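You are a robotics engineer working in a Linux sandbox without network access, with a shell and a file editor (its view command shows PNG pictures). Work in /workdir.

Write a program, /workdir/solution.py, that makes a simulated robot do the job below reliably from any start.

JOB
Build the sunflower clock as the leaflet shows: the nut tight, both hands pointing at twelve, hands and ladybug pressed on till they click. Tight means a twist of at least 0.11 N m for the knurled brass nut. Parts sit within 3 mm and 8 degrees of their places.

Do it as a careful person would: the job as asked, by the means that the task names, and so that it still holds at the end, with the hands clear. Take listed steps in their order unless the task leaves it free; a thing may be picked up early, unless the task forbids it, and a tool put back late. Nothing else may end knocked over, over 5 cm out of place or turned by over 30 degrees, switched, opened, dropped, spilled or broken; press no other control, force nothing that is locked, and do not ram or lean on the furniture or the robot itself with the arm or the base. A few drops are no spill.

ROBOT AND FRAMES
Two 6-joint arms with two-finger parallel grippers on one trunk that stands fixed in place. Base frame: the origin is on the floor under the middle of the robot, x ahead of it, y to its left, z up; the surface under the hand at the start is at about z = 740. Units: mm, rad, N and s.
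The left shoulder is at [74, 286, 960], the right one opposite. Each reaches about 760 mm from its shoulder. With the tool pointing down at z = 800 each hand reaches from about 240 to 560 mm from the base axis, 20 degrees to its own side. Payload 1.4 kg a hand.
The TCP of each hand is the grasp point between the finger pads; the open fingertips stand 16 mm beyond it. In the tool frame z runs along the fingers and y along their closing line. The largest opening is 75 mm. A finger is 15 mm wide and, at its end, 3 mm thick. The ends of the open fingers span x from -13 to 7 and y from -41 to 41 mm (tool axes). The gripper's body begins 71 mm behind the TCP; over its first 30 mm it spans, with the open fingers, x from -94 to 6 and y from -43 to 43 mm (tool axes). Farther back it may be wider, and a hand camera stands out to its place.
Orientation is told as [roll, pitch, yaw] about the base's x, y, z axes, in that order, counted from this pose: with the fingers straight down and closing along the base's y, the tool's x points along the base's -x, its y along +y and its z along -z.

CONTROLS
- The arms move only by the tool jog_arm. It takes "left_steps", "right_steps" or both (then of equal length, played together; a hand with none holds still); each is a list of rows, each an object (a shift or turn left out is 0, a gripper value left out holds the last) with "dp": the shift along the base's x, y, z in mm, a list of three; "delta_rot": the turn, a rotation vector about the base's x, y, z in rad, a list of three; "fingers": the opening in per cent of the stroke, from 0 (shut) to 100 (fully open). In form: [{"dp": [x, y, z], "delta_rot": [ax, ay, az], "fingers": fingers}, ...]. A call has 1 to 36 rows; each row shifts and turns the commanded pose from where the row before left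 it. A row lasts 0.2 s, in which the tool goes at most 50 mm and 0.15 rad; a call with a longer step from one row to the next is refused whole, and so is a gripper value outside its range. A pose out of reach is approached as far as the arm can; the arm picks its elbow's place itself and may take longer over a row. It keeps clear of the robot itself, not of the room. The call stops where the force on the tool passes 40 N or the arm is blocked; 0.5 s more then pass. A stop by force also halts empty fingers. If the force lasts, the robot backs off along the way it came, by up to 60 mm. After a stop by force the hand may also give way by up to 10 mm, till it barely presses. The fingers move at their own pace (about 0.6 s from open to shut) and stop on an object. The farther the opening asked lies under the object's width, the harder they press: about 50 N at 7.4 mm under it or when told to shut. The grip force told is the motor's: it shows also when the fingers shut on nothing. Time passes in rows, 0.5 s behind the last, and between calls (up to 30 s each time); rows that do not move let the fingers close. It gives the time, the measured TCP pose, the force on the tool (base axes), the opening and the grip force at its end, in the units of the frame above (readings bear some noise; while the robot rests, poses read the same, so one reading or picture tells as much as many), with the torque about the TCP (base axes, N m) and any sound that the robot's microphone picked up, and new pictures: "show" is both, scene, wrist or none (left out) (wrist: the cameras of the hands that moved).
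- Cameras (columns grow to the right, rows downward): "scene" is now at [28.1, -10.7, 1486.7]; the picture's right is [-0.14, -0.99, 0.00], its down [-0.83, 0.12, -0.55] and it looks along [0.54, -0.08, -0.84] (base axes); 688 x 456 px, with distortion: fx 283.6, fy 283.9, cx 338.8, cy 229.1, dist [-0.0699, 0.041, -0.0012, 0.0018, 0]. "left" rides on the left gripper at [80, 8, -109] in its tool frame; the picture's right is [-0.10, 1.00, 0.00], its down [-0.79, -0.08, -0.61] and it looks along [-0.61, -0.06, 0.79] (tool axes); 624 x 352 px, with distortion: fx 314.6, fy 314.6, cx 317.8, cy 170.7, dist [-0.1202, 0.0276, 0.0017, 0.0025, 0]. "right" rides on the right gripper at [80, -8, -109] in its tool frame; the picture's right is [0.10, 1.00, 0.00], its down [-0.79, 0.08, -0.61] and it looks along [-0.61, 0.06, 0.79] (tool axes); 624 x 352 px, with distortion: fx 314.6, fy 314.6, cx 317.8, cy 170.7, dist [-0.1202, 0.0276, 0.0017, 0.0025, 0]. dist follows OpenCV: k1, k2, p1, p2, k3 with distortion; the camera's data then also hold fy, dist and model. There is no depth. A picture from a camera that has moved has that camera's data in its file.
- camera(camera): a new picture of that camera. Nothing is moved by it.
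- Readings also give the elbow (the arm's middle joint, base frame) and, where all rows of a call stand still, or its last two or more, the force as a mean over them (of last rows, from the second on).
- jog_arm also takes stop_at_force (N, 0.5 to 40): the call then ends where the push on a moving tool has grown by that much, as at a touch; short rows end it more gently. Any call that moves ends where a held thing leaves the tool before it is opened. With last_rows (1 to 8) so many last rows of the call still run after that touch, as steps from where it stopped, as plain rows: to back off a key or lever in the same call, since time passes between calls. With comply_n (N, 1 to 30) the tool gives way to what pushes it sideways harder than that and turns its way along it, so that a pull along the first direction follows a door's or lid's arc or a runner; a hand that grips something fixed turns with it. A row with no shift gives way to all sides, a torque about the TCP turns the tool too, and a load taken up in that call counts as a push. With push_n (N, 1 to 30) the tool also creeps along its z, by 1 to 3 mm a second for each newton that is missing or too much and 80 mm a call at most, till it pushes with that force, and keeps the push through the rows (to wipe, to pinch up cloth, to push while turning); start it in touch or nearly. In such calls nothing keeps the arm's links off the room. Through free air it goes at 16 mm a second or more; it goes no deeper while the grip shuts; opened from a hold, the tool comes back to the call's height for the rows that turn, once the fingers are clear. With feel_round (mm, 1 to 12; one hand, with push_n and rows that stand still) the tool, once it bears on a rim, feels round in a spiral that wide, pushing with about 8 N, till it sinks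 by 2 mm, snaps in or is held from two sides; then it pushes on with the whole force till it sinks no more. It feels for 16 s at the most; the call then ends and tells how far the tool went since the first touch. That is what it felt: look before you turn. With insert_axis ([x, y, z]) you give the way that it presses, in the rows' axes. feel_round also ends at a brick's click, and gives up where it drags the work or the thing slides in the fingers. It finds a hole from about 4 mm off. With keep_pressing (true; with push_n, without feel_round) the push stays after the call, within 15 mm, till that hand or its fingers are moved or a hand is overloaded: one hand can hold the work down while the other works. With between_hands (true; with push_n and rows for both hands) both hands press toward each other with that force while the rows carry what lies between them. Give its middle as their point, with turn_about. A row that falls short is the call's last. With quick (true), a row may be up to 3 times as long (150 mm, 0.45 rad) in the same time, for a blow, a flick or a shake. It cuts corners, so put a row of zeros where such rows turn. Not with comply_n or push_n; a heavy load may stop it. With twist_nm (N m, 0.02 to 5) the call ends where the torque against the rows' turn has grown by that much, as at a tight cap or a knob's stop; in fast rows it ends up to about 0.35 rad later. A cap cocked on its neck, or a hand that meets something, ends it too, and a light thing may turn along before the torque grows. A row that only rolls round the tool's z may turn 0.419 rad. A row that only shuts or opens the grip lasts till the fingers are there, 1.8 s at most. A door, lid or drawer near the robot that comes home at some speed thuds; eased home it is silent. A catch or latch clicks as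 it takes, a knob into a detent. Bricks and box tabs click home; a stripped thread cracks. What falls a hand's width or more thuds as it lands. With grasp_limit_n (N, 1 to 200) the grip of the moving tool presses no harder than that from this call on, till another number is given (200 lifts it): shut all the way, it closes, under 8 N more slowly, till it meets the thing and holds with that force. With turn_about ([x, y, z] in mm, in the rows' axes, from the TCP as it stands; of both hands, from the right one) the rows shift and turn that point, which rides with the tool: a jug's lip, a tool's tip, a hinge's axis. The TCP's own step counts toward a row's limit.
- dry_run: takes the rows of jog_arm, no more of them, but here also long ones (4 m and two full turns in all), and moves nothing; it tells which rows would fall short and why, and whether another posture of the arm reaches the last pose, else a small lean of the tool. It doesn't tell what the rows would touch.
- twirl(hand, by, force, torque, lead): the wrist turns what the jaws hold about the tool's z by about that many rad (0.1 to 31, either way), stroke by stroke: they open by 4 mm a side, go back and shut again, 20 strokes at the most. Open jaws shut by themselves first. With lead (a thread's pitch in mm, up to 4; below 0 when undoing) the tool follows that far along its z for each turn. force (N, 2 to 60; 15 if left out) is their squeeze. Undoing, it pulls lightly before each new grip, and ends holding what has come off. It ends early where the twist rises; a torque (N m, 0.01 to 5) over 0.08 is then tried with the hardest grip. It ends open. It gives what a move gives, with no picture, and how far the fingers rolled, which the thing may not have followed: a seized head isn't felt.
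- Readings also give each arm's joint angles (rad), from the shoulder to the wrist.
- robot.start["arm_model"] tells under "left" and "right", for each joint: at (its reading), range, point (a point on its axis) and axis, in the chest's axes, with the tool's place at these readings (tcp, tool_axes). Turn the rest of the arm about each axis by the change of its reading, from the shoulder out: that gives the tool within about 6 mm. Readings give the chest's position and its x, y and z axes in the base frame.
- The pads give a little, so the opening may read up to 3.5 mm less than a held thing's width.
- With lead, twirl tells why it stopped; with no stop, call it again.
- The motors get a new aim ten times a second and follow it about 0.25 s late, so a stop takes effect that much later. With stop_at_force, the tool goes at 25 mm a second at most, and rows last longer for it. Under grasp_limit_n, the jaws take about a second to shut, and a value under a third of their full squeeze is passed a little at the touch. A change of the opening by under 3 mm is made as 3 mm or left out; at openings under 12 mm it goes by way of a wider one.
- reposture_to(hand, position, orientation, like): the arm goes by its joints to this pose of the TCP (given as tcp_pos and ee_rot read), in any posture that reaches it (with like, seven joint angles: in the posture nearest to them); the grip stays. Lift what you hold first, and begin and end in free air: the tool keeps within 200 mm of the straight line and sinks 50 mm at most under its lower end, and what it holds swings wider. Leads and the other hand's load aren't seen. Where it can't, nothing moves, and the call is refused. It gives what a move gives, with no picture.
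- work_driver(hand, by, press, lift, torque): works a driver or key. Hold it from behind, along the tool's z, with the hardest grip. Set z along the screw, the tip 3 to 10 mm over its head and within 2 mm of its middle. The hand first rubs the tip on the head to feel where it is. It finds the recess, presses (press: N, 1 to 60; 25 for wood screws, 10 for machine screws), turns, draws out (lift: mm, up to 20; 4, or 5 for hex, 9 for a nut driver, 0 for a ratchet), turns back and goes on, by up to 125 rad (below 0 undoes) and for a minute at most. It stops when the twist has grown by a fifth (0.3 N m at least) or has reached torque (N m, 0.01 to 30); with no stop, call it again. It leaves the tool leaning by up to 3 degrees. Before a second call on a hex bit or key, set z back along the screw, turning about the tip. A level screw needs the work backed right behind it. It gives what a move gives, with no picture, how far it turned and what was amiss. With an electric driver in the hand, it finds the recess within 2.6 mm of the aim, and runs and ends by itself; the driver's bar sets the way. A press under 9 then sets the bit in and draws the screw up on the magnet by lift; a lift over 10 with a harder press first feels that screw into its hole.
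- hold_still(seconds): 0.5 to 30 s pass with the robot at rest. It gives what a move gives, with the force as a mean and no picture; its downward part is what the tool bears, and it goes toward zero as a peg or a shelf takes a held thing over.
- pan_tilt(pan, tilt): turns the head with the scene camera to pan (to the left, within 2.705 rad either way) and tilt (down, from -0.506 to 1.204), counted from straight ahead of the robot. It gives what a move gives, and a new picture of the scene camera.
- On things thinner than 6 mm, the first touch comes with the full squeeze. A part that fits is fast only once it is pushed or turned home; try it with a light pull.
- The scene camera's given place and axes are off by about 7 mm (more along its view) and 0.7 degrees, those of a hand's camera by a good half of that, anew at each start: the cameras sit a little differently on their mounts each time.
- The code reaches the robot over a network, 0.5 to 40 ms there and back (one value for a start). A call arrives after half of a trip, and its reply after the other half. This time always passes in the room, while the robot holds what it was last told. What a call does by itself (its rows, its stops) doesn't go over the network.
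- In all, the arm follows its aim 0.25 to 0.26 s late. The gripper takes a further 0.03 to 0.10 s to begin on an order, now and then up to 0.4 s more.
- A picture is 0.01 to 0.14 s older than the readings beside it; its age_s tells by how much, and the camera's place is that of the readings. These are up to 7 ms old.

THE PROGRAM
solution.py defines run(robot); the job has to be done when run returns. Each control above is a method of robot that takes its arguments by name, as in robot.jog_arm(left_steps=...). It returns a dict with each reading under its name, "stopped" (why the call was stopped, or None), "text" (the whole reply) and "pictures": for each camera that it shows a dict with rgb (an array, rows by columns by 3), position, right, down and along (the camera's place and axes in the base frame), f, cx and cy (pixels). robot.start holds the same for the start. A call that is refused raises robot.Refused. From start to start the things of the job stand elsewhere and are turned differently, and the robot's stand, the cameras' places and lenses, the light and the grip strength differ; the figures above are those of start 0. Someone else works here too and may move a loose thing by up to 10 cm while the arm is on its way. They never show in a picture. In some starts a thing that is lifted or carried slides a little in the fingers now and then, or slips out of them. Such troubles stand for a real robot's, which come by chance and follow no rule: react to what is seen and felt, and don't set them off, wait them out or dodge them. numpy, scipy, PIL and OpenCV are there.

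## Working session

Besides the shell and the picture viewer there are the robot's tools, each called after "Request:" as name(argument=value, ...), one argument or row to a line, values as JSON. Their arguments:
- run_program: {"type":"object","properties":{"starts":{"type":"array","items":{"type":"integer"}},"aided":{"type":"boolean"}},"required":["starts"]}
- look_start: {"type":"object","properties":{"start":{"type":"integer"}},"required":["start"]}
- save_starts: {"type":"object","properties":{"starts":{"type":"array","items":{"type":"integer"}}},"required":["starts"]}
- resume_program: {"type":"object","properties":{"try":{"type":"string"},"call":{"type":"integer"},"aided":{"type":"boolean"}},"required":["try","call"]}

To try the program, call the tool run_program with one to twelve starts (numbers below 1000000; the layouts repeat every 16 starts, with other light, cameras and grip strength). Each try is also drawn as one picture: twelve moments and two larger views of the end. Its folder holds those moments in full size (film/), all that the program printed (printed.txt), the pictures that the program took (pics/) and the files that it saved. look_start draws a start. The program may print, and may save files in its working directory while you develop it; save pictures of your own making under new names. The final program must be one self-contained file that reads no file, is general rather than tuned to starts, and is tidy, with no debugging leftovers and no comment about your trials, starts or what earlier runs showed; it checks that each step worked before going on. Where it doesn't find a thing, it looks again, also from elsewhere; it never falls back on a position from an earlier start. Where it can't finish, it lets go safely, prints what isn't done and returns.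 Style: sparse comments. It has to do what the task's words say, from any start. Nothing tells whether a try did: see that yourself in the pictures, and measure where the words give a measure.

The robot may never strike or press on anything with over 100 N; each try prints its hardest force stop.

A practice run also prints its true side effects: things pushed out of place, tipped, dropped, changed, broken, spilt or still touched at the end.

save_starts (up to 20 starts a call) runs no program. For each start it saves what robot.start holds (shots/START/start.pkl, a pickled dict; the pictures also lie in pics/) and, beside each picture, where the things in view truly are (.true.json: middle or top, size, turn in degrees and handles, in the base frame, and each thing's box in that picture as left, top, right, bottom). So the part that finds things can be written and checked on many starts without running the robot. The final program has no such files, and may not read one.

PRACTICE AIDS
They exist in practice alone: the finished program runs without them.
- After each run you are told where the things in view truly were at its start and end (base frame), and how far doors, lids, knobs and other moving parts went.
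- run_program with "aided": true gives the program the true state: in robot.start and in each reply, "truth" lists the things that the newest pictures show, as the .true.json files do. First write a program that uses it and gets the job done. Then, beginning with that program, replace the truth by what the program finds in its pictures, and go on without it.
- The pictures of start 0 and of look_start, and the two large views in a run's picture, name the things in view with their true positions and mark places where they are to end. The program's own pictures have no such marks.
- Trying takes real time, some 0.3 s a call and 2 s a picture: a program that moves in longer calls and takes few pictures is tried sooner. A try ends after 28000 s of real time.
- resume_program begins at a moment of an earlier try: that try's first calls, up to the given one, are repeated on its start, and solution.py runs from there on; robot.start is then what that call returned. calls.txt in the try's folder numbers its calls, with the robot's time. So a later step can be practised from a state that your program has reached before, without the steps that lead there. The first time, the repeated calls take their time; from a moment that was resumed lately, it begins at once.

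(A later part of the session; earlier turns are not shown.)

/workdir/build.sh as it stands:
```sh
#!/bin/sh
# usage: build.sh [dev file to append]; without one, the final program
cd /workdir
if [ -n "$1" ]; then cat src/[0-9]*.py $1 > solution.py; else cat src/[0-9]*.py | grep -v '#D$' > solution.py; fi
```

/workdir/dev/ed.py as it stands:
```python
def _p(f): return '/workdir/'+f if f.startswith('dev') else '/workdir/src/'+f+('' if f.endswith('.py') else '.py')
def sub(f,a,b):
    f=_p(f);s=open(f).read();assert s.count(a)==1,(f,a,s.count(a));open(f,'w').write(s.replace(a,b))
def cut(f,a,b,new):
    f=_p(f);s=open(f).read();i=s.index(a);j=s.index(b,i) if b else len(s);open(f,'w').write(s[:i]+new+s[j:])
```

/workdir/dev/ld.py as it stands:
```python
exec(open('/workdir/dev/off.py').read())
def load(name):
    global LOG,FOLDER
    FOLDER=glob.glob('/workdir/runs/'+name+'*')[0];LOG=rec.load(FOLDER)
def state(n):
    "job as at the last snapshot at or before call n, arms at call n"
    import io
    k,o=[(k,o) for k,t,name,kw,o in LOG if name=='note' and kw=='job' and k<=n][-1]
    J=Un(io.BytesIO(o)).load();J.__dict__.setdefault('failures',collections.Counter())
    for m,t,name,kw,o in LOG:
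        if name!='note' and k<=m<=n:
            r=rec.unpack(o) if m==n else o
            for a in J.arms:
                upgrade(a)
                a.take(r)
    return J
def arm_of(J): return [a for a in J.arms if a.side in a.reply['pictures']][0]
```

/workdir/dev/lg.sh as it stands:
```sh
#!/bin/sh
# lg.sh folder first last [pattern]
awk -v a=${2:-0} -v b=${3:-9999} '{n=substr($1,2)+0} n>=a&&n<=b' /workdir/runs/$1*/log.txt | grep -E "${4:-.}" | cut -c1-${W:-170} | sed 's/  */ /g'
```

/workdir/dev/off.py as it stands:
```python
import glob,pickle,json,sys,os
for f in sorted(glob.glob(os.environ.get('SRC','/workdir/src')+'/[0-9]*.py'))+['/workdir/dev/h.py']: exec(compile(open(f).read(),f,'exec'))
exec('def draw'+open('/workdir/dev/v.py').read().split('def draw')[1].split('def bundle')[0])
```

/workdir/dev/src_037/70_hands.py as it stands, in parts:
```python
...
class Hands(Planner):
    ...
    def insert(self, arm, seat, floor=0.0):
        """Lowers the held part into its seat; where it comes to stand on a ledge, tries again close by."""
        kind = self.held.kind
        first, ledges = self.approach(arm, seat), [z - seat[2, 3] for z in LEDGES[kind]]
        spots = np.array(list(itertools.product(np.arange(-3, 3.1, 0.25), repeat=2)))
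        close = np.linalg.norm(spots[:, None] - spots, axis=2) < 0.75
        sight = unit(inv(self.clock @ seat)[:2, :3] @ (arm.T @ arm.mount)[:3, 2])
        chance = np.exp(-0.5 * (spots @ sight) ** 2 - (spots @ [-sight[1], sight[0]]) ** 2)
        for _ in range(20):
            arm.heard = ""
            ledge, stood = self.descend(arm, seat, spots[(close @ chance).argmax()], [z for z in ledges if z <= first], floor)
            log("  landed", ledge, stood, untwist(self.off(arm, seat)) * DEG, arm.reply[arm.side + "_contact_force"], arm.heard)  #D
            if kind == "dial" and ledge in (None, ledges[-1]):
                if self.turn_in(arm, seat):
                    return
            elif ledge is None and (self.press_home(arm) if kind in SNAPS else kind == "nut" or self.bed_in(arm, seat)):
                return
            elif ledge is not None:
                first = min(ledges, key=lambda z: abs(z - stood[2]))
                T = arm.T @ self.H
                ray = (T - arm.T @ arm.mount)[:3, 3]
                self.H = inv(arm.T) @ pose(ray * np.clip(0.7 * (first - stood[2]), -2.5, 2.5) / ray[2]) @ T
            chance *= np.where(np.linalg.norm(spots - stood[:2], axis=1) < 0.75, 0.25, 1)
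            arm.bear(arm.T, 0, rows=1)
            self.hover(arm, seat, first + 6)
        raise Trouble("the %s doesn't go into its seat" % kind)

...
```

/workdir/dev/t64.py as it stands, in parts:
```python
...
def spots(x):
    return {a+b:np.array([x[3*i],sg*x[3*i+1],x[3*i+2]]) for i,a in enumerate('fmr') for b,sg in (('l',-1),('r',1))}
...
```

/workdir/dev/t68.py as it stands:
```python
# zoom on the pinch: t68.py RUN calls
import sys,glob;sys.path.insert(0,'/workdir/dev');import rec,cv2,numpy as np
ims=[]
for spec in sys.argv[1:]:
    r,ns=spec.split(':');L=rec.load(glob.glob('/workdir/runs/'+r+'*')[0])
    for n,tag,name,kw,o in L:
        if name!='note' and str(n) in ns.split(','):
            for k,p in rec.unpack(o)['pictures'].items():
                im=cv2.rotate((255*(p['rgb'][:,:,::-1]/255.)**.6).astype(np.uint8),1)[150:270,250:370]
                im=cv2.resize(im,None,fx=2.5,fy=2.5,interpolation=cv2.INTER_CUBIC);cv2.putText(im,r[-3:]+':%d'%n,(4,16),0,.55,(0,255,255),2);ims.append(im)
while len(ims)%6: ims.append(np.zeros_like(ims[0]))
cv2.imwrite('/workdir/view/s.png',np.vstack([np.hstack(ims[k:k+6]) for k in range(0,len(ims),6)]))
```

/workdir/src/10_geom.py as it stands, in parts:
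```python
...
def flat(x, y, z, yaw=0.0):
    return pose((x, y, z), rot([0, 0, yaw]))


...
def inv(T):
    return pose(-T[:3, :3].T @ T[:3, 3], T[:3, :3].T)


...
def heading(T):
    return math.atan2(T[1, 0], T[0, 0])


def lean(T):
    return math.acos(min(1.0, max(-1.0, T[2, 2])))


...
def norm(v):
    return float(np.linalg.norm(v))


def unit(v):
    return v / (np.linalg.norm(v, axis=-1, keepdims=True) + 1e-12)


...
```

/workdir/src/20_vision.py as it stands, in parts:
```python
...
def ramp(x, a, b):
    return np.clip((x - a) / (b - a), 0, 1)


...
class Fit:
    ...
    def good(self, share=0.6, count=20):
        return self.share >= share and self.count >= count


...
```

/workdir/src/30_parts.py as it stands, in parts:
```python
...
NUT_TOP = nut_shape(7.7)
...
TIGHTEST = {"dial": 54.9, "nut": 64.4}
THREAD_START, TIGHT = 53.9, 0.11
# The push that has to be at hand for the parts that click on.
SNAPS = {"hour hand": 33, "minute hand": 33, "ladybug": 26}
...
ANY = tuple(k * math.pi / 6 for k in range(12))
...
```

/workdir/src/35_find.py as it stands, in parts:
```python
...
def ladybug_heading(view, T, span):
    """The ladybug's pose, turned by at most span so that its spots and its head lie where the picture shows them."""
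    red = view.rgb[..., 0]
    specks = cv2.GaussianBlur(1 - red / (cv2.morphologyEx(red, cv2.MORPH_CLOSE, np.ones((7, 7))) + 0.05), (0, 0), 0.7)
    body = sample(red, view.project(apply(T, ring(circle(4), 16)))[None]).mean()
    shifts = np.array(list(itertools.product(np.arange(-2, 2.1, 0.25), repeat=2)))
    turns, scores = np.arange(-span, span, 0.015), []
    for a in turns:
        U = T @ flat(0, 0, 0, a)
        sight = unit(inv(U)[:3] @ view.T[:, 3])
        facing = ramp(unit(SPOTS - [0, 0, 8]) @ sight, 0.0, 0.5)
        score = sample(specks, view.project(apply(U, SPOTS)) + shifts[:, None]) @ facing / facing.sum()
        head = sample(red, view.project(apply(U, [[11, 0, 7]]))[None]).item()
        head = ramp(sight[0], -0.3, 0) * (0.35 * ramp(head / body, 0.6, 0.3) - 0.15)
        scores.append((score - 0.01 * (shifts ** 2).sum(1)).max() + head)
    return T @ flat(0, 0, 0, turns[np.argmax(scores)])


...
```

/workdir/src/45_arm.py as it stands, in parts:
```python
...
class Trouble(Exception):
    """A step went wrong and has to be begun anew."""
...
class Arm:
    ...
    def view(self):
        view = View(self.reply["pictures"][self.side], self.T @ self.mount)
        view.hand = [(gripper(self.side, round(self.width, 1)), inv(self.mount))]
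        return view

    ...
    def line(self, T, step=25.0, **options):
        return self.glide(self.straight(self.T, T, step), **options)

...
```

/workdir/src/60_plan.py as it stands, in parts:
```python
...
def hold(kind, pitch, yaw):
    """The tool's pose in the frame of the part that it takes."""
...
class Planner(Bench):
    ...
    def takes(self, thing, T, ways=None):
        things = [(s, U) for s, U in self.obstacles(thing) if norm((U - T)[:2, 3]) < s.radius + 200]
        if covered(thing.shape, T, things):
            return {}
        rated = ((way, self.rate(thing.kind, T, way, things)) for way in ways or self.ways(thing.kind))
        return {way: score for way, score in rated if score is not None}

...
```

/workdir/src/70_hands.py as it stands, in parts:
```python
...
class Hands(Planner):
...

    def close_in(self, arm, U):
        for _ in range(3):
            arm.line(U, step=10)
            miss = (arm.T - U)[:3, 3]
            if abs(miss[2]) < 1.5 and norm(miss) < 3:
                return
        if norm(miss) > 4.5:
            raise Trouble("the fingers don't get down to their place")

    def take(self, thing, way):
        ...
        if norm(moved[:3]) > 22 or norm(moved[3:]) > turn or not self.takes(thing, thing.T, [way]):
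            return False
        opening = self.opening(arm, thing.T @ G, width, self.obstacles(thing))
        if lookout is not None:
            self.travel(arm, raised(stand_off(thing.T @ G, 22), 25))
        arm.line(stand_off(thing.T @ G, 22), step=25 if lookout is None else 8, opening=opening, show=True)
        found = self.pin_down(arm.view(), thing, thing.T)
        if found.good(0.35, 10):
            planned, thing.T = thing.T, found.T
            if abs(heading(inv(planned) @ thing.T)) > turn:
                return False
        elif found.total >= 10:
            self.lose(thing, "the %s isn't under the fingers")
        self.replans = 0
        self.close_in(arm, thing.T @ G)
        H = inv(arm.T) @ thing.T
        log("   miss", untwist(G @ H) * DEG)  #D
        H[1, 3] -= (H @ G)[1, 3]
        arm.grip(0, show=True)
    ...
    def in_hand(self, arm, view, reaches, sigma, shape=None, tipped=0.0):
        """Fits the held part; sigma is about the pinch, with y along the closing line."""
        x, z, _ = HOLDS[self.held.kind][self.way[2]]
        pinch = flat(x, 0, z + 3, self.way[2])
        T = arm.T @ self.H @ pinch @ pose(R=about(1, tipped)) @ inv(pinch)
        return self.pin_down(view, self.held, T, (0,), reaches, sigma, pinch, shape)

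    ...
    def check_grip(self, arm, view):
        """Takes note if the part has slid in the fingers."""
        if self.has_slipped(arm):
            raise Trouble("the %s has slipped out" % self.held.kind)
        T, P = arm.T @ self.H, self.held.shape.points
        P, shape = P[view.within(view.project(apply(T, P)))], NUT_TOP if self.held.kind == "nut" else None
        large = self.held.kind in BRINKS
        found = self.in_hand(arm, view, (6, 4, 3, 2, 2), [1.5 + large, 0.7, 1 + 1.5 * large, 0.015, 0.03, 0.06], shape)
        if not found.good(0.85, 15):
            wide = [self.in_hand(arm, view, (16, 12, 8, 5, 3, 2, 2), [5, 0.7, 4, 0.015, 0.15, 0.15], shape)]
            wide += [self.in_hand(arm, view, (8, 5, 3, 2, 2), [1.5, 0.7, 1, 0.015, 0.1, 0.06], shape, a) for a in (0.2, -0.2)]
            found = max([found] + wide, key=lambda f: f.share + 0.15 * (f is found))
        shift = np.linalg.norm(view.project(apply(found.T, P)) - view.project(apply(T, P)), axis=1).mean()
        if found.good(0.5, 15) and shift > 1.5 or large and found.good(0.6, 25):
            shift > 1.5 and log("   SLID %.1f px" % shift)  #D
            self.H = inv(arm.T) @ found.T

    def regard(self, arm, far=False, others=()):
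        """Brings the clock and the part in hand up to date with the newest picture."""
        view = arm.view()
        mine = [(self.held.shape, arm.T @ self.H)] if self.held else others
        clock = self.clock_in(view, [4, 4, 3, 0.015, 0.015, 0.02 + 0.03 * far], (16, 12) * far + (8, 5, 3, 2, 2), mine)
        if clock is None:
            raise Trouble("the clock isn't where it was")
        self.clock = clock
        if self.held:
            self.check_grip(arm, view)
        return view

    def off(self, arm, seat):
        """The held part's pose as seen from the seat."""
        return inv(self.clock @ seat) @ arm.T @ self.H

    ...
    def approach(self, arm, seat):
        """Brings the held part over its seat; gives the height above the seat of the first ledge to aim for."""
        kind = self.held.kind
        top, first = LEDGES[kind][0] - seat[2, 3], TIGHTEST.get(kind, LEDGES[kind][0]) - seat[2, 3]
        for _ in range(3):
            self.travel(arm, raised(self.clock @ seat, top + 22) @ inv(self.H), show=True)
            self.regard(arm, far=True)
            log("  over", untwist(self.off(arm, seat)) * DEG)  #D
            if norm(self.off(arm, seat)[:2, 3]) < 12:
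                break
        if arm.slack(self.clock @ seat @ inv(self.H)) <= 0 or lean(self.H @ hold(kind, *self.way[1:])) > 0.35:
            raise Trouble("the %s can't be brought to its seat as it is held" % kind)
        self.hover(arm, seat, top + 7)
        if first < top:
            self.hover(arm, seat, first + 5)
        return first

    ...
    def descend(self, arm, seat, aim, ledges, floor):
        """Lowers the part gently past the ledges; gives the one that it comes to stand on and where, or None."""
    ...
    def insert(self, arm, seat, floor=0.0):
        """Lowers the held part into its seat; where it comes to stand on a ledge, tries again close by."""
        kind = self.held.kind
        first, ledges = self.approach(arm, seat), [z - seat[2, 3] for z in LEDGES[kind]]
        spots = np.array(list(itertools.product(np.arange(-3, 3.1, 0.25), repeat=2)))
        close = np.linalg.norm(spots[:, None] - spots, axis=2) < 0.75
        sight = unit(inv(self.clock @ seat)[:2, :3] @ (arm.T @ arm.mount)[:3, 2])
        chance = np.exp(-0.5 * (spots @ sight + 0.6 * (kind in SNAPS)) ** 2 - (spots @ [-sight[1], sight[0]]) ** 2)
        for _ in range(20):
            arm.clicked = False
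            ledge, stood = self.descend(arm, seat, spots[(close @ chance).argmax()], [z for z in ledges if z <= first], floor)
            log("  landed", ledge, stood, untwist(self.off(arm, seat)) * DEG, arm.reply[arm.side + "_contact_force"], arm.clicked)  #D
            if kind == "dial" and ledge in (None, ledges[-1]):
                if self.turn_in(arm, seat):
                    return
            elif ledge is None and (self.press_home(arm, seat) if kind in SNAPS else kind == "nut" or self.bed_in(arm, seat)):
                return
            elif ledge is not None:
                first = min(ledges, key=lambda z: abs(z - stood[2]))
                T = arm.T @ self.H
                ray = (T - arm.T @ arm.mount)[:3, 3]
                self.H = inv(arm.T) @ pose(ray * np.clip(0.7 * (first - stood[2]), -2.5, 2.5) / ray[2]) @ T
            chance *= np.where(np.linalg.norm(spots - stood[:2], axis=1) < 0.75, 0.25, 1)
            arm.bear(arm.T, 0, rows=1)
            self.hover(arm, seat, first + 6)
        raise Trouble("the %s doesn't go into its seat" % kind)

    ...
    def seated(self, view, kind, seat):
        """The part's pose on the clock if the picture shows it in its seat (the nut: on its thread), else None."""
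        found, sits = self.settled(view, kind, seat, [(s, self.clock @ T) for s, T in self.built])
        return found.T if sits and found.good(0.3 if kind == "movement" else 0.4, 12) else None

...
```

```bash
cd /workdir && for r in 043_start105 043_start107 044_start97 044_start99 044_start111 041_start72; do echo == $r; awk '/PLAN hour/{p=1} p&&/hover|landed|SLID|TROUBLE|PLAN|press|miss|poised/{print}' runs/$r/log.txt | sed 's/  */ /g' | cut -c1-130 | awk '/press/{l=$0; next} {if(l!="")print l; l=""; print}  END{print l}'; done
```

```text
== 043_start105
[465] PLAN hour hand [ 448.9 -410.8] ('right', 0.0, 0) seat [0. 0.] via None
[468] miss [ 1.8 -1.1 0.2 0.1 0.1 -0.1]
[471] hover [ 0.4 0.9 22.3 -0.2 -0. -0.2]
[483] landed 15.999999999999993 [-1.2 -1.7 19.3] [-1.4 -1.1 18.8 -0.8 0.7 -0.1] [-1.8, -1.0, 6.7] False
[485] hover [ 0.2 3.7 19.8 0.7 -0.1 -0. ]
[493] landed 15.999999999999993 [ 0.2 -0.5 17.2] [ 0.7 -0.1 16.9 -0.1 -0.4 -0.1] [-2.5, 0.0, 5.4] False
[495] hover [ 1.7 2.2 18.6 0.4 -0.4 0.1]
[506] landed None [-1. 1.2 5.1] [-1.1 0.8 0.1 0.5 0.3 0. ] [1.2, 0.4, 4.2] False
[507] poised [-1.6 0.6 1.4 0.3 0.7 0. ]
[509] press 17 [-0.4, -0.9, 14.4] True [-2.2 -0.2 -3. ]
[512] PLAN minute hand [ 493.5 -414. ] ('right', 0.0, 0) seat [0. 0.] via None
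[515] miss [ 0.2 0.1 0.2 0.1 0.1 -0.1]
[518] hover [-1.9 -2.7 15.8 -0.4 0. -0.3]
[525] landed 6.799999999999997 [-0.9 -1.1 8.1] [-0.5 -0.9 7.8 0.4 -0.5 -0.2] [-1.2, -0.6, 5.8] False
[527] hover [ 1.4 0.7 8.4 0.4 -0.2 0. ]
[534] landed 6.799999999999997 [-0.6 -1. 6.2] [-0.4 -0.3 4.7 0.1 0.4 0. ] [1.9, 0.1, 3.3] False
[536] hover [-0.5 0.9 13.4 -0. 0.4 0. ]
[544] landed 6.799999999999997 [ 0. -1.3 6.5] [ 0.6 -1.3 6.2 -0.3 -0.1 -0. ] [0.7, 1.5, 6.4] False
[546] hover [ 0. -1.5 12.7 -0.2 0.1 -0. ]
[549] landed 6.799999999999997 [ 0.1 -1.6 7. ] [ 0.3 -1.1 6.6 -0. -0.1 -0.1] [-2.6, -0.1, 4.8] False
[551] hover [-1.1 -0.8 13.4 -0.3 0.1 -0.1]
[556] landed 6.799999999999997 [0.2 1.1 6.8] [ 0.7 1.4 6.3 0.2 -0.4 -0.1] [-0.6, -0.6, 5.5] False
[558] hover [ 1.5 2.4 12. 0.5 -0.3 0.1]
[566] landed 6.799999999999997 [0.8 0.9 7.2] [ 1.3 1.3 6.5 0.2 -0.3 -0.1] [-1.5, -0.4, 6.6] False
[568] hover [-0.3 0.5 13.5 -0. 0.1 -0.1]
[573] landed None [-1. -0.8 5.6] [-0.7 0.4 0.5 0.1 0.1 -0.1] [1.0, 0.7, 5.9] False
[574] poised [-1.5 -0.2 1.6 0.4 0.4 -0. ]
[577] press 23 [1.1, -0.1, 16.9] True [-2.9 -0.2 -3.7]
[580] PLAN ladybug [ 638.8 -259.7] ('right', -0.63, -0.55) seat [-172. 0.] via [370. -20.]
[581] PLAN ladybug [ 649. -263.2] ('right', -0.75, -0.55) seat [-172. 0.] via [ 390. -280.]
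[585] miss [-0.5 -1.2 1.3 -0.1 0.5 -0. ]
[590] PLAN ladybug [ 385.2 -280.6] ('right', -0.35, 3.14) seat [-172. 0.] via None
[593] miss [-0.1 -0.7 0.2 -0. 0. -0.2]
[595] SLID 1.8 px
[595] TROUBLE the ladybug can't be brought to its seat as it is held
[603] PLAN ladybug [369.5 -21.5] ('right', -0.35, 3.69) seat [-172. 0.] via None
[606] miss [ 1.1 -0.7 -0.2 -0. -0. 0.2]
[609] hover [ 2. -1.7 12.9 -0. -0.3 0.3]
[613] landed None [-0.6 -0.8 4.6] [-0.2 -0.4 0.6 0.7 0. 0.2] [-0.3, 0.1, 2.7] False
[614] poised [-0.7 -1. -0.5 0.5 0.2 0.3]
[616] press 17 [-1.2, -0.7, 16.3] True [-1.6 0. -4.2]
== 043_start107
[502] PLAN hour hand [ 409.9 -445.6] ('right', 0.0, 0) seat [0. 0.] via None
[505] miss [ 0.9 0. -0.2 0. 0. -0. ]
[508] hover [ 2.6 0.8 23.8 0.2 0.3 -0.9]
[519] landed 15.999999999999993 [ 1. 2.1 19.2] [ 1.1 1.7 18.7 0.6 0.8 -0.1] [-0.8, -1.5, 6.3] False
[521] hover [-1.1 -2.9 18.9 -0.2 0.5 0.3]
[533] landed 15.999999999999993 [ 2.8 4.4 16.5] [ 3. 4.2 15.9 0.6 -0. 0.1] [-2.2, -1.1, 3.0] False
[535] hover [ 1.3 1.7 24.1 0.4 -0.3 0. ]
[557] landed None [0.1 0.4 7.9] [-0.5 -0.5 0.8 -1.8 1.1 -0. ] [0.7, 0.4, 4.2] False
[558] poised [-0.4 -0.6 2. -1.4 1.1 0.2]
[561] press 23 [0.0, 0.4, 17.6] True [ 0.2 -1.4 -4.3]
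[564] PLAN minute hand [ 453.6 -438.1] ('right', 0.0, 0) seat [0. 0.] via None
[567] miss [-0.2 -1.4 -0.2 -0. -0.3 -0.2]
[570] hover [ 3.3 -1.3 13.6 0.2 -0.1 -0.5]
[576] landed 6.799999999999997 [0.4 1.4 9.2] [ 0.2 1. 8.6 1.4 1.1 -0. ] [-2.0, -1.0, 5.7] False
[578] hover [-1.1 -1. 11.9 -0.3 0.5 -0. ]
[587] landed None [-1.1 -0.2 5.9] [-1.2 -1.3 0.3 -0.1 0.4 0.1] [1.3, 0.6, 5.8] False
[588] poised [-1.6 -0.2 1.8 -0.3 0.6 0.1]
[591] press 23 [-0.1, -0.2, 18.8] True [ 0.3 -1. -4.3]
[594] PLAN ladybug [ 701.8 -246.2] ('right', -0.63, 3.69) seat [-172. 0.] via [ 350. -180.]
[595] PLAN ladybug [ 709.5 -249.1] ('right', -0.75, 3.14) seat [-172. 0.] via [ 350. -260.]
[600] miss [ 0.4 1. 0.3 0.1 -0.3 -0.1]
[605] PLAN ladybug [ 345.2 -258.9] ('right', 0.0, 3.14) seat [-172. 0.] via None
[610] miss [ 1.6 2.6 -1.5 0.1 -0.2 -0.1]
[613] hover [ 1. -1.1 14.5 -0.3 0.2 0.1]
[619] landed None [-0.2 1. 7.5] [0.1 0.2 1.7 0.2 0.4 0.1] [1.7, -0.5, 6.8] False
[620] poised [0.6 0.2 1.9 0.2 0.4 0.1]
[623] press 23 [0.5, -1.2, 15.1] True [-1.7 0.2 -3.6]
== 044_start97
[415] PLAN hour hand [ 332.4 -547.5] ('right', 0.0, 0) seat [0. 0.] via None
[418] miss [ 0.3 0.7 0.4 0.1 -0.1 0.5]
[421] hover [ 0.7 -1.7 22.3 0.3 0.3 -0.3]
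[428] landed 15.999999999999993 [ 1.1 0.3 19. ] [ 1.4 0.1 18.8 0.8 0.6 -0.1] [-1.0, 0.2, 6.6] False
[430] hover [ 0.1 0.3 21.3 0.3 0.4 0.1]
[441] landed None [-1.6 -0.3 6.5] [-1.9 -0.7 1.4 0.2 0.3 0.1] [1.9, -0.2, 6.5] False
[442] poised [-2. -0.5 1.8 0.3 0.2 0.1]
[444] press 17 [-0.9, -0.5, 15.5] True [ 0.3 -0.5 -2.5]
[447] PLAN minute hand [ 375. -552.7] ('right', 0.0, 0) seat [0. 0.] via None
[450] miss [-0.2 -0.1 0.1 0.3 -0. -0.2]
[453] hover [ 0.9 0.4 15.5 0.2 -0. 0.1]
[461] landed None [-1.2 -0.1 3. ] [-0.8 0.2 0.8 -0.1 0.7 0.1] [2.3, 0.9, 7.4] False
[462] poised [-0.5 -0.2 1.1 -0.2 0.8 0.1]
[464] press 17 [-1.7, 0.3, 15.6] True [-0.2 0.3 -2.5]
[467] PLAN ladybug [ 525.3 -332.1] ('right', -0.2, 3.14) seat [-172. 0.] via [310. -80.]
[470] miss [-2. 0.2 1.2 0.1 0.1 -0.1]
[475] PLAN ladybug [308.6 -80.1] ('right', 0.13, 0) seat [-172. 0.] via None
[478] miss [ 0.7 0. -0.1 -0.2 0.4 -0.2]
[481] hover [ 0.7 0.4 14.8 -0.2 -0.1 0. ]
[493] landed 7.5 [-2.3 -0.8 5.5] [-1.3 -0.5 5.5 -0.6 0.9 0.2] [-0.7, -0.3, 3.2] False
[495] hover [ 0.7 0.7 13.9 0. -0.1 -0.1]
[501] landed None [ 0.3 -0.5 3.8] [ 0.6 -0.6 -0.2 -0.7 0.7 -0.1] [-0.5, -0.5, 6.0] False
[502] poised [ 0.4 -0.4 -1.3 -0.7 0.4 -0. ]
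[506] press 30 [-0.7, 0.3, 25.0] False [ 1.5 -0.5 -2.4]
[509] hover [-0.4 -0.7 15.1 0.1 0.3 0.2]
[513] landed None [-0.7 -0.2 4.7] [-0.6 -0.7 -0.1 0.2 0.3 0.2] [-0.1, 0.3, 5.9] False
[514] poised [-1.1 -0.1 -0.2 0.1 0.3 0.2]
[518] press 30 [-1.5, -0.1, 25.8] False [ 2.2 -0.4 -2.6]
[521] hover [ 1.5 0.4 13. 0.1 -0.2 0. ]
[529] landed None [-1.6 0.2 4.8] [-0.3 0.2 -0.4 0. 0.1 0.2] [0.0, -0.3, 4.0] False
[530] poised [-0.6 0.4 -0.6 -0.1 -0. 0. ]
[534] press 30 [-1.4, -0.7, 26.3] False [ 1.4 -0.8 -2.4]
[537] hover [ 0.1 -0.6 13.8 0.1 0.5 0.5]
[542] landed None [-0.1 0.7 5.3] [-0.7 -0.5 -0.3 0.2 0.3 0.2] [1.0, -1.0, 4.8] False
[543] poised [-1.1 -0.2 -0.2 0.2 0.3 0.2]
[547] press 30 [-1.0, -0.8, 28.0] False [ 1.8 -0.7 -2.4]
[550] SLID 2.2 px
[550] hover [-0.9 -0.1 13.4 0.5 9.9 1.9]
[558] landed None [-2.1 -0.7 4.4] [-1.6 -0.7 -0.3 -0.1 9.8 -0.2] [2.9, 0.8, 5.8] False
[559] poised [-2.2 -0.5 0.4 -0.2 10.1 -0.1]
[561] press 17 [0.1, -0.4, 15.3] True [ 1.5 -0. -1.9]
== 044_start99
[607] PLAN hour hand [ 333.5 -524.5] ('right', 0.0, 0) seat [0. 0.] via None
[610] miss [-0.6 0.7 -1.3 -0. -0.2 -0.1]
[613] hover [ 0.4 -2.5 23.7 -0.4 0.1 -0.3]
[623] landed None [-0.6 0.2 6.6] [-1. 0. -0.1 0.7 1.3 -0.1] [0.6, 0.2, 6.1] False
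[624] poised [-2.1 -1.1 2.7 1. 1.1 0.1]
[625] press 12 [-0.4, -0.4, 10.7] True [ 0. -0.5 -2.1]
[628] PLAN minute hand [ 381.8 -522.3] ('right', 0.0, 0) seat [0. 0.] via None
[631] miss [ 1.6 -0.7 0.1 0.1 -0.2 -0. ]
[634] hover [-0.3 -1. 13.4 -0.2 -0. 0.3]
[643] landed None [-0.3 0.3 5.5] [-0.3 -0. 0.6 -0. 0.5 -0. ] [-2.5, -0.2, 4.9] False
[644] poised [-0.4 0. 1.4 0.1 0.7 -0. ]
[646] press 17 [0.9, 0.4, 15.5] True [ 0.2 -0.3 -2.2]
[649] PLAN ladybug [ 365.8 -342.2] ('right', 0.0, 3.14) seat [-172. 0.] via [ 330. -100.]
[650] PLAN ladybug [ 371.8 -346.2] ('right', 0.0, 3.14) seat [-172. 0.] via [ 330. -100.]
[653] miss [-0.9 -0. 0.5 0. 0.2 0.1]
[658] PLAN ladybug [ 329.8 -101.5] ('right', 0.0, 0) seat [-172. 0.] via None
[661] miss [-0.7 -0.1 -0.5 -0.2 0. -0.3]
[664] hover [-0.2 0.1 15.3 -0.3 0.4 -0.3]
[668] landed None [0.8 0.1 4.4] [ 0.9 -0.3 -1.4 -0.4 0.9 -0.4] [0.2, 1.5, 2.1] False
[669] poised [ 1.4 -0.1 -1.7 -0.1 0.8 -0.3]
[672] press 23 [-0.6, -0.8, 16.8] True [ 0.5 -0.4 -1.7]
== 044_start111
[516] PLAN hour hand [ 472.4 -503.7] ('right', 0.0, 0) seat [0. 0.] via None
[520] miss [ 0.3 1.5 1.2 0.2 -0. -0.1]
[523] hover [ 1.7 -0.6 23.3 -0.2 0.2 0.1]
[531] landed None [-1. -0.1 3.4] [-0.9 -0.4 1.5 -1.1 1.6 0.2] [-3.3, -0.8, 4.6] False
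[532] poised [-1.2 -0.5 2.3 -0.5 1. 0.6]
[534] press 17 [0.1, -0.1, 15.4] True [ 0.2 -0.4 -3.4]
[537] PLAN minute hand [ 516.7 -506.7] ('right', 0.0, 3.14) seat [0. 0.] via None
[541] miss [-0.2 1.3 1.3 0.4 -0.2 -0. ]
[544] hover [ 2.2 0. 15.8 0.2 0.2 0.1]
[552] landed None [ 1.5 -0.1 2.6] [ 1.1 -0. 1. -1.1 0.9 -0. ] [-3.3, -1.7, 4.3] False
[553] poised [ 2. 0.1 2.1 -1. 0.7 -0. ]
[556] press 23 [-0.7, -0.5, 22.5] True [-2.4 0.4 -5.8]
[559] PLAN ladybug [ 486.4 -397.4] ('right', 0.0, 3.14) seat [-172. 0.] via None
[562] miss [ 0.2 -0.7 -0.3 -0.1 -0. -0.1]
[565] hover [-0.2 0.8 13.6 -0.4 0.2 -0.2]
[571] landed None [0.2 0.9 5.5] [-1.8 0.2 -0.2 -0.6 0. -0.2] [1.5, 1.5, 4.1] False
[572] poised [ 0. 0.2 0.4 -0.5 0.3 -0.1]
[574] press 17 [1.0, -0.5, 13.3] True [-1.6 0.4 -3.9]
== 041_start72
[522] PLAN hour hand [ 417.6 -358.3] ('right', 0.0, 0) seat [0. 0.] via None
[525] miss [-0.3 0.6 -0.3 0.1 -0.1 -0.1]
[528] hover [ 0.3 -0.1 23.8 0.3 0.3 0.2]
[537] landed None [-1.2 0.6 9.8] [-1.7 0.1 2.9 -0.4 1.1 -0.1] [0.2, 0.7, 6.2] 
[539] press 17 [1.1, 0.6, 14.0] snap [-0.1 -0.9 -2.6]
[542] PLAN minute hand [ 457.5 -336.6] ('right', 0.0, 0) seat [0. 0.] via None
[545] miss [ 0. 0.5 -1. -0.1 0. -0.2]
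[548] hover [ 2.6 0.3 16.3 0.2 -0.1 -0.2]
[560] landed 6.799999999999997 [0.6 1.7 9.3] [ 0.5 1.5 8.8 -0. 0.8 -0.1] [-0.7, -0.3, 5.7] 
[562] hover [-0. -1. 12.3 0. 0.4 -0.1]
[570] landed None [ 0.1 -0.2 5.8] [-0.3 -0.8 1.1 -0.5 0.6 -0.2] [2.0, 0.8, 4.8] 
[573] press 23 [-1.8, 0.3, 16.7] snap [-0.5 -0.8 -3.9]
[576] PLAN ladybug [ 584.8 -202.7] ('right', 0.13, 3.14) seat [-172. 0.] via None
[577] PLAN ladybug [ 600.6 -197.5] ('right', -0.35, -0.55) seat [-172. 0.] via [ 370. -260.]
[582] miss [ 0.2 -1.8 2.1 -0.3 0.1 0.1]
[587] PLAN ladybug [ 365.9 -262.7] ('right', 0.0, 3.14) seat [-172. 0.] via None
[590] miss [ 0.2 -0.5 -0.6 -0.1 -0. -0.4]
[593] hover [ 1.5 -0.3 13.9 -0.2 -0.1 -0.3]
[598] landed None [0.1 0.8 6.5] [-0.4 0.3 0.9 -0.7 0.4 -0.3] [1.4, 0.7, 8.4] 
[600] press 17 [-0.1, -0.3, 13.7] snap [-1.3 0.2 -2.4]
```

```bash
cd /workdir && W=130 dev/lg.sh 044_start97 478 565 'ladybug|press' | head -80; python dev/t68.py 044_start97:479,481,495,502,509,514,537,543,550,559,563,564
```

```text
[479] ladybug 0.48 15 [ 1.4 0. 0. -0. -0. 0.3]
[480] ladybug 0.71 23 [-0.1 0.2 -0.1 0. 0. 0.8]
[480] ladybug 0.71 23 [-0. 0.2 -0.4 0. 0.7 0.8]
[480] ladybug 0.74 23 [ 0.4 0.1 -0.2 -0. -1.4 0.9]
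[480] ladybug 0.58 23 [-0.9 0.3 0.2 0. 3.4 -0.1]
[481] ladybug 0.65 21 [-0.2 0.2 0. 0. 0. 0.7]
[481] ladybug 0.65 21 [-0.6 0.1 1. 0. -0.3 1. ]
[481] ladybug 0.62 19 [ 0.2 0. -0. -0. -1.4 0.7]
[481] ladybug 0.48 19 [-1. 0.2 0.1 -0.1 2.2 -6.1]
[495] ladybug 0.59 19 [-0. 0.2 0. 0. -0. 0.9]
[495] ladybug 0.65 21 [-0.6 0.1 1.5 0. -0.3 0.4]
[495] ladybug 0.66 20 [ 0.3 -0. 0. -0. -1.3 1.6]
[495] ladybug 0.47 19 [-0.8 0.2 0.1 -0.1 2.6 -4.2]
[502] ladybug 0.47 14 [-0.1 0.3 -0. 0. 0. 0.7]
[502] ladybug 0.47 14 [-0.2 0.3 0. 0. -0. 0.8]
[502] ladybug 0.53 16 [ 0.3 0. 0.3 -0. -0.6 3.4]
[502] ladybug 0.31 7 [ 0.6 -0.1 0.1 0. -0.1 -1.7]
[503] press 12 [-1.5, 0.3, 11.2] False [ 0.9 -0.2 -0.8]
[504] press 17 [-2.2, -1.3, 13.1] False [ 1.2 -0.1 -1. ]
[505] press 23 [-0.7, 0.2, 17.2] False [ 1.3 -0.3 -2. ]
[506] press 30 [-0.7, 0.3, 25.0] False [ 1.5 -0.5 -2.4]
[509] ladybug 0.62 20 [ 0. 0.2 -0. 0. -0. 0.9]
[509] ladybug 0.59 19 [ 0. 0.2 0. 0. -0.8 0.2]
[509] ladybug 0.74 23 [ 0.4 0. 0.1 -0. -1.4 1.7]
[509] ladybug 0.45 18 [-0.8 0.2 0.1 -0.1 2.5 -3.5]
[514] ladybug 0.52 17 [ 0. 0.1 0. 0. -0. 0.8]
[514] ladybug 0.58 19 [-0.6 -0. 1.7 0. -0.6 0.1]
[514] ladybug 0.60 18 [ 0.3 0.1 0.3 -0. -1. 1.7]
[514] ladybug 0.30 10 [-0.7 0.3 0.1 -0.1 1.9 -6.1]
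[515] press 12 [0.2, -0.4, 9.7] False [ 1.2 -0.2 -0.8]
[516] press 17 [0.0, -0.3, 14.9] False [ 1.4 0. -1.1]
[517] press 23 [-1.8, -0.8, 19.8] False [ 1.9 -0.3 -2.3]
[518] press 30 [-1.5, -0.1, 25.8] False [ 2.2 -0.4 -2.6]
[521] ladybug 0.56 18 [-0.1 0.1 -0. 0. -0. -0. ]
[521] ladybug 0.62 20 [-0.9 -0. 2.2 0. -0.7 0.4]
[521] ladybug 0.67 21 [ 0.4 0.1 0.1 -0. -1.3 0.9]
[521] ladybug 0.47 19 [-0.8 0.2 0.1 -0.1 2.2 -5. ]
[530] ladybug 0.43 14 [-0. 0. -0.1 -0. -0. 0.9]
[530] ladybug 0.43 14 [ 0.3 0.1 -0.7 -0. -0.9 0.1]
[530] ladybug 0.53 16 [ 0.4 -0.1 0.3 -0. -0.4 3.4]
[530] ladybug 0.35 8 [ 0.6 -0.1 0.1 0. -0.2 -0.8]
[531] press 12 [-0.9, 0.7, 10.6] False [ 0.9 -0.2 -0.6]
[532] press 17 [0.1, 0.4, 14.4] False [ 1.2 -0. -0.8]
[533] press 23 [0.3, 0.3, 19.3] False [ 1.2 -0.7 -2. ]
[534] press 30 [-1.4, -0.7, 26.3] False [ 1.4 -0.8 -2.4]
[537] ladybug 0.56 18 [-0. 0.2 0. 0. -0. 0.9]
[537] ladybug 0.60 19 [-1.1 0.1 2.7 0. -0.7 0.7]
[537] ladybug 0.71 22 [ 0.3 0. 0.1 -0. -1.2 0.9]
[537] ladybug 0.45 18 [-0.8 0.3 0.1 -0. 2.6 -1.9]
[543] ladybug 0.49 16 [-0. 0. -0.1 0. -0. 0.7]
[543] ladybug 0.58 19 [-0.5 -0. 1.4 -0. -0.7 0.9]
[543] ladybug 0.61 19 [ 0.2 0.2 0.1 -0. -0.6 1.7]
[543] ladybug 0.27 9 [-0.7 0.2 0. -0.1 1.4 -6.1]
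[544] press 12 [0.2, 0.6, 11.1] False [ 1.2 -0.2 -0.6]
[545] press 17 [-1.3, 0.6, 14.2] False [ 1.3 -0.2 -1.9]
[546] press 23 [-1.4, 0.7, 17.2] False [ 1.6 -0.4 -2. ]
[547] press 30 [-1.0, -0.8, 28.0] False [ 1.8 -0.7 -2.4]
[550] ladybug 0.59 19 [-0. 0.2 0. 0. 0. 1. ]
[550] ladybug 0.65 21 [-1.2 0. 2.9 0. -0.1 1.2]
[550] ladybug 0.76 23 [ 0.3 0. 0.1 -0. -1.3 1.7]
[550] ladybug 0.49 20 [-0.8 0.3 0.1 -0.1 2.6 -3.5]
[559] ladybug 0.44 14 [-0.1 0. -0.1 0. -0. -0.9]
[559] ladybug 0.42 13 [ 0.5 0. -0.7 0. -1.1 -0.8]
[559] ladybug 0.46 14 [-0.3 0.1 -0.1 -0.1 -1.2 7.7]
[559] ladybug 0.47 16 [-0.3 0.1 -0.1 0. -0.1 -1.8]
[560] press 12 [1.4, 0.6, 11.6] False [ 1.1 0. -0.6]
[561] press 17 [0.1, -0.4, 15.3] True [ 1.5 -0. -1.9]
[564] settled ladybug 0.67 0.61 0.63 0.68 0.65 52 [-0.3 0.6 -0. -0.1 -0.1 -1.9]
```

View /workdir/view/s.png

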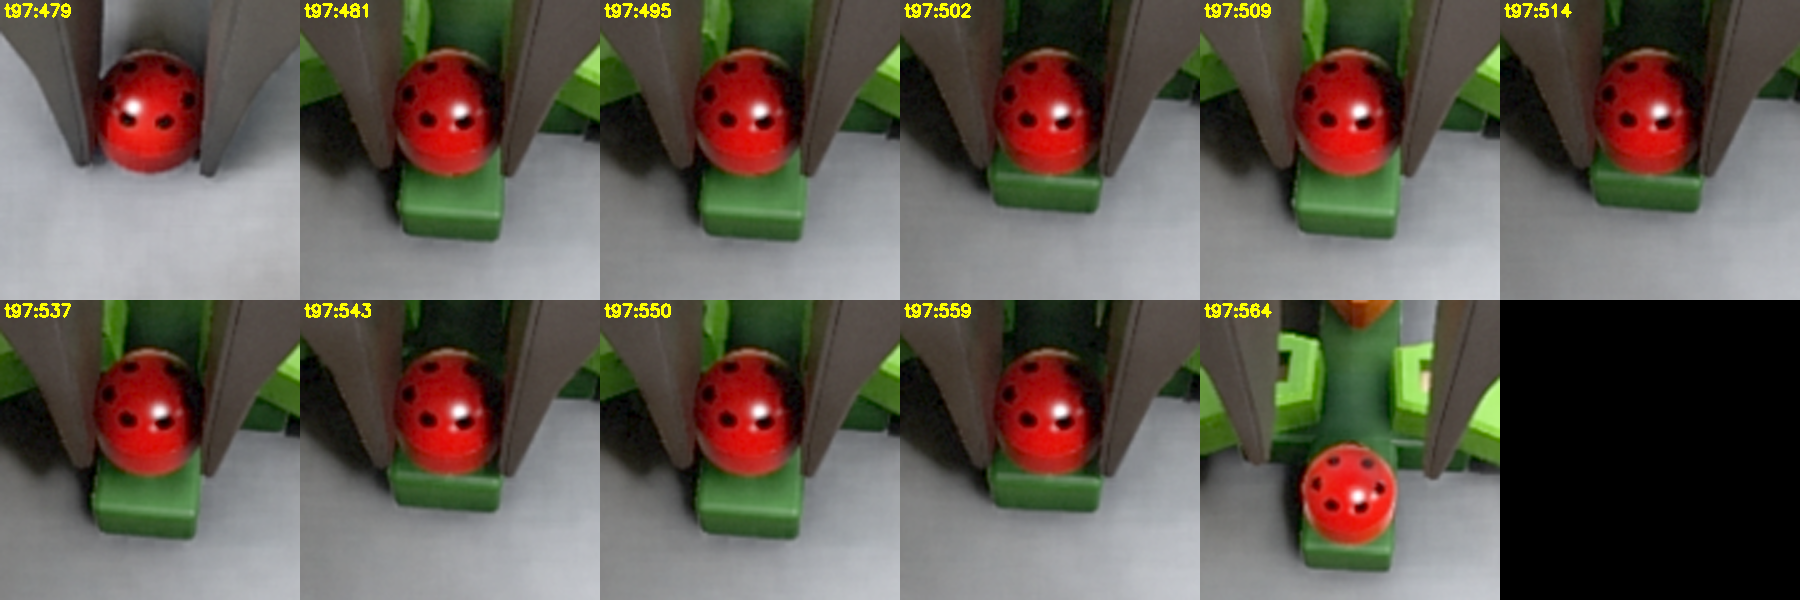

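```bash
cd /workdir && cat > /tmp/e1.py <<'EOF'
exec(open('/workdir/dev/ed.py').read())
sub('70_hands','''    def close_in(self, arm, U):
        for _ in range(3):
            arm.line(U, step=10)
            miss = (arm.T - U)[:3, 3]
            if abs(miss[2]) < 1.5 and norm(miss) < 3:
                return
        if norm(miss) > 4.5:
''','''    def close_in(self, arm, U):
        """Brings the open fingers to their place; they may end too low rather than too high."""
        for n in range(5):
            arm.line(U, step=10)
            miss = (arm.T - U)[:3, 3]
            if -1.5 - n < miss[2] < 1.5 and norm(miss[:2]) < 2.7 + 0.4 * n:
                return
        if miss[2] > 2.2 or norm(miss) > 4.5:
''')
sub('70_hands','''            planned, thing.T = thing.T, found.T
            if abs(heading(inv(planned) @ thing.T)) > turn:
''','''            change, thing.T = abs(heading(inv(thing.T) @ found.T)), found.T
            if change > turn or change > 0.15 and not self.takes(thing, thing.T, [way]):
''')
sub('35_find','''.max() + head)''','''.max() + head - 0.04 * ramp(abs(a), 0, 0.5))''')
sub('70_hands','''        if self.held:
            self.check_grip(arm, view)
        return view
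''','''        if self.held:
            self.check_grip(arm, view)
            if lean(self.H @ hold(self.held.kind, *self.way[1:])) > 0.35:
                raise Trouble("the %s has tipped in the fingers" % self.held.kind)
        return view
''')
sub('70_hands',''' <= 0 or lean(self.H @ hold(kind, *self.way[1:])) > 0.35:
''',''' <= 0:
''')
sub('70_hands','''        kind = self.held.kind
        first, ledges = self.approach''','''        kind, sight = self.held.kind, unit((inv(self.H) @ arm.mount)[:2, 2])
        seat = seat @ flat(*-LOOMING.get(kind, 0) * sight, 0)
        first, ledges = self.approach''')
sub('70_hands','''        sight = unit(inv(self.clock @ seat)[:2, :3] @ (arm.T @ arm.mount)[:3, 2])
        chance = np.exp(-0.5 * (spots @ sight + 0.6 * (kind in SNAPS)) ** 2 - (spots @ [-sight[1], sight[0]]) ** 2)
        for _ in range(20):
            arm.clicked = False
            ledge, stood = self.descend(arm, seat, spots[(close @ chance).argmax()], [z for z in ledges if z <= first], floor)
''','''        chance = np.exp(-0.5 * (spots @ sight) ** 2 - (spots @ [-sight[1], sight[0]]) ** 2)
        for _ in range(5 if kind == "nut" else 12):
            arm.clicked = False
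            below = [z for z in ledges if z <= max(first, self.off(arm, seat)[2, 3] + 1.3)]
            ledge, stood = self.descend(arm, seat, spots[(close @ chance).argmax()], below, floor)
''')
sub('70_hands','''            if kind == "dial" and ledge in (None, ledges[-1]):
''','''            if norm(self.off(arm, seat)[:2, 3]) > 8:
                break
            if kind == "dial" and ledge in (None, ledges[-1]):
''')
sub('70_hands','''axis=1) < 0.75, 0.25, 1)''','''axis=1) < (1.8 if kind == "nut" else 0.75), 0.25, 1)''')
sub('70_hands','''found.good(0.3 if kind == "movement" else 0.4, 12)''','''found.good({"movement": 0.3, "nut": 0.25}.get(kind, 0.4), 12)''')
sub('30_parts','''THREAD_START, TIGHT''','''# Small bright parts look this much nearer to the hand's camera than they are.
LOOMING = {"nut": 1.2, "hour hand": 0.6, "minute hand": 0.6, "ladybug": 0.6}
THREAD_START, TIGHT''')
EOF
python /tmp/e1.py && ./build.sh dev/h.py && cat > /tmp/n1.py <<'EOF'
exec(open('/workdir/dev/ld.py').read())
import io
for run,calls in (('044_start99',(336,358,366,373)),('044_start97',(321,322,323)),('043_start107',(419,420))):
  load(run)
  for n in calls:
    J=state(n);arm=arm_of(J);view=arm.view()
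    thing=[t for t in J.loose if t.kind=='nut'][0];J.loose.remove(thing);J.held=thing
    yaw=ANY[2];J.way=(arm,0.0,yaw);J.H=inv(hold('nut',0.0,yaw))
    f=J.in_hand(arm,view,(6,4,3,2,2),[1.5,.7,1,.015,.03,.06],NUT_TOP)
    out=['%.2f'%f.share]
    for shape in (NUT_TOP,None):
      for a in (0,0.2,-0.2,0.5,-0.5,.8,-.8):
        f=J.in_hand(arm,view,(8,5,3,2,2),[1.5,.7,1,.015,.1,.06],shape,a)
        out.append('%.1f:%.2f(%.0f)'%(a,f.share,57.3*lean(inv(J.H)@inv(arm.T)@f.T)))
      out.append('\n      ')
    print(run,n,*out)
EOF
python /tmp/n1.py
```

```text
044_start99 336 0.60 0.0:0.65(3) 0.2:0.58(0) -0.2:0.64(5) 0.5:0.12(28) -0.5:0.38(28) 0.8:0.00(46) -0.8:0.40(47) 
       0.0:0.38(4) 0.2:0.46(16) -0.2:0.37(10) 0.5:0.36(21) -0.5:0.41(28) 0.8:0.23(40) -0.8:0.42(48) 
      
044_start99 358 0.31 0.0:0.33(0) 0.2:0.23(14) -0.2:0.30(12) 0.5:0.65(34) -0.5:0.31(28) 0.8:0.53(40) -0.8:0.25(48) 
       0.0:0.30(2) 0.2:0.45(16) -0.2:0.17(12) 0.5:0.93(34) -0.5:0.26(31) 0.8:0.91(34) -0.8:0.24(48) 
      
044_start99 366 0.27 0.0:0.28(0) 0.2:0.69(33) -0.2:0.30(13) 0.5:0.66(34) -0.5:0.19(29) 0.8:0.54(40) -0.8:0.23(47) 
       0.0:0.23(1) 0.2:0.89(33) -0.2:0.19(11) 0.5:0.87(33) -0.5:0.24(29) 0.8:0.81(34) -0.8:0.18(47) 
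      
044_start99 373 0.31 0.0:0.33(0) 0.2:0.69(33) -0.2:0.26(12) 0.5:0.67(34) -0.5:0.21(29) 0.8:0.54(39) -0.8:0.22(46) 
       0.0:0.24(2) 0.2:0.91(33) -0.2:0.18(11) 0.5:0.89(33) -0.5:0.20(29) 0.8:0.86(34) -0.8:0.21(46) 
      
044_start97 321 0.43 0.0:0.45(1) 0.2:0.36(4) -0.2:0.35(19) 0.5:0.19(25) -0.5:0.41(30) 0.8:0.05(49) -0.8:0.36(42) 
       0.0:0.63(2) 0.2:0.60(2) -0.2:0.64(8) 0.5:0.26(27) -0.5:0.40(28) 0.8:0.10(45) -0.8:0.39(46) 
      
044_start97 322 0.64 0.0:0.64(1) 0.2:0.63(0) -0.2:0.66(2) 0.5:0.16(25) -0.5:0.17(29) 0.8:0.10(48) -0.8:0.15(45) 
       0.0:0.44(1) 0.2:0.43(1) -0.2:0.44(3) 0.5:0.35(31) -0.5:0.20(29) 0.8:0.31(47) -0.8:0.20(45) 
      
044_start97 323 0.73 0.0:0.73(1) 0.2:0.73(1) -0.2:0.73(2) 0.5:0.17(26) -0.5:0.25(28) 0.8:0.07(49) -0.8:0.25(44) 
       0.0:0.50(1) 0.2:0.48(1) -0.2:0.46(3) 0.5:0.34(30) -0.5:0.26(29) 0.8:0.27(45) -0.8:0.22(45) 
      
043_start107 419 0.71 0.0:0.71(2) 0.2:0.69(1) -0.2:0.73(2) 0.5:0.17(28) -0.5:0.43(27) 0.8:0.00(46) -0.8:0.57(52) 
       0.0:0.48(1) 0.2:0.30(9) -0.2:0.44(3) 0.5:0.52(20) -0.5:0.33(31) 0.8:0.27(42) -0.8:0.55(52) 
      
043_start107 420 0.61 0.0:0.61(1) 0.2:0.60(1) -0.2:0.62(2) 0.5:0.25(19) -0.5:0.28(27) 0.8:0.11(45) -0.8:0.41(61) 
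       0.0:0.35(1) 0.2:0.51(18) -0.2:0.37(4) 0.5:0.50(20) -0.5:0.37(32) 0.8:0.26(42) -0.8:0.36(47) 
      
```

```bash
cd /workdir && cat > /tmp/e2.py <<'EOF'
exec(open('/workdir/dev/ed.py').read())
sub('70_hands','''            wide += [self.in_hand(arm, view, (8, 5, 3, 2, 2), [1.5, 0.7, 1, 0.015, 0.1, 0.06], shape, a) for a in (0.2, -0.2)]
''','''            tips = (0.2, -0.2) + (0.5, -0.5) * int(found.share < 0.45)
            wide += [self.in_hand(arm, view, (8, 5, 3, 2, 2), [1.5, 0.7, 1, 0.015, 0.1, 0.06], shape, a) for a in tips]
''')
EOF
python /tmp/e2.py && ./build.sh && python dev/lint.py; ./build.sh dev/h.py; cat build.sh dev/lint.py; python - <<'EOF'
exec(open('/workdir/dev/off.py').read())
print(flat(*-0.6*np.array([1.,0]),0))
EOF
```

```text
undefined set()
long []
#!/bin/sh
# usage: build.sh [dev file to append]; without one, the final program
cd /workdir
if [ -n "$1" ]; then cat src/[0-9]*.py $1 > solution.py; else cat src/[0-9]*.py | grep -v '#D$' > solution.py; fi
import ast,collections,re
src=open('/workdir/solution.py').read();t=ast.parse(src)
loads=collections.Counter(n.id for n in ast.walk(t) if isinstance(n,ast.Name) and isinstance(n.ctx,ast.Load))
attrs=collections.Counter(n.attr for n in ast.walk(t) if isinstance(n,ast.Attribute) and isinstance(n.ctx,ast.Load))
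for n in t.body:
    names=[]
    if isinstance(n,(ast.Import,ast.ImportFrom)): names=[a.asname or a.name for a in n.names]
    elif isinstance(n,(ast.FunctionDef,ast.ClassDef)): names=[n.name]
    elif isinstance(n,ast.Assign): names=[x.id for x in ast.walk(n.targets[0]) if isinstance(x,ast.Name)]
    for x in names:
        if not loads[x]: print('unused global',x)
for n in ast.walk(t):
    if isinstance(n,ast.ClassDef):
        for f in n.body:
            if isinstance(f,ast.FunctionDef) and not attrs[f.name] and f.name!='__init__': print('unused method',f.name)
    if isinstance(n,ast.Attribute) and isinstance(n.ctx,ast.Store) and not attrs[n.attr]: print('unused attr',n.attr,n.lineno)
    if isinstance(n,ast.FunctionDef):
        st={x.id for x in ast.walk(n) if isinstance(x,ast.Name) and isinstance(x.ctx,ast.Store)}|{a.arg for a in n.args.args}
        ld={x.id for x in ast.walk(n) if isinstance(x,ast.Name) and isinstance(x.ctx,ast.Load)}
        for x in st-ld-{'_','self'}: print('unused local',n.name,x)
import builtins
defined={x.id for x in ast.walk(t) if isinstance(x,ast.Name) and isinstance(x.ctx,ast.Store)}|{x.arg for x in ast.walk(t) if isinstance(x,ast.arg)}|{x.name for x in ast.walk(t) if isinstance(x,(ast.FunctionDef,ast.ClassDef,ast.ExceptHandler))}|{a.asname or a.name for n in t.body if isinstance(n,(ast.Import,ast.ImportFrom)) for a in n.names}|set(dir(builtins))
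print('undefined',set(loads)-defined)
print('long',[(i+1,len(l)) for i,l in enumerate(src.split('\n')) if len(l)>130])
[[ 1.   0.   0.  -0.6]
 [ 0.   1.   0.  -0. ]
 [ 0.   0.   1.   0. ]
 [ 0.   0.   0.   1. ]]
```

```bash
cd /workdir && cp -r src old/src_045 && ./build.sh dev/h.py && python -c "import ast;ast.parse(open('solution.py').read())" && cat dev/limit.txt
```

```text
900
```

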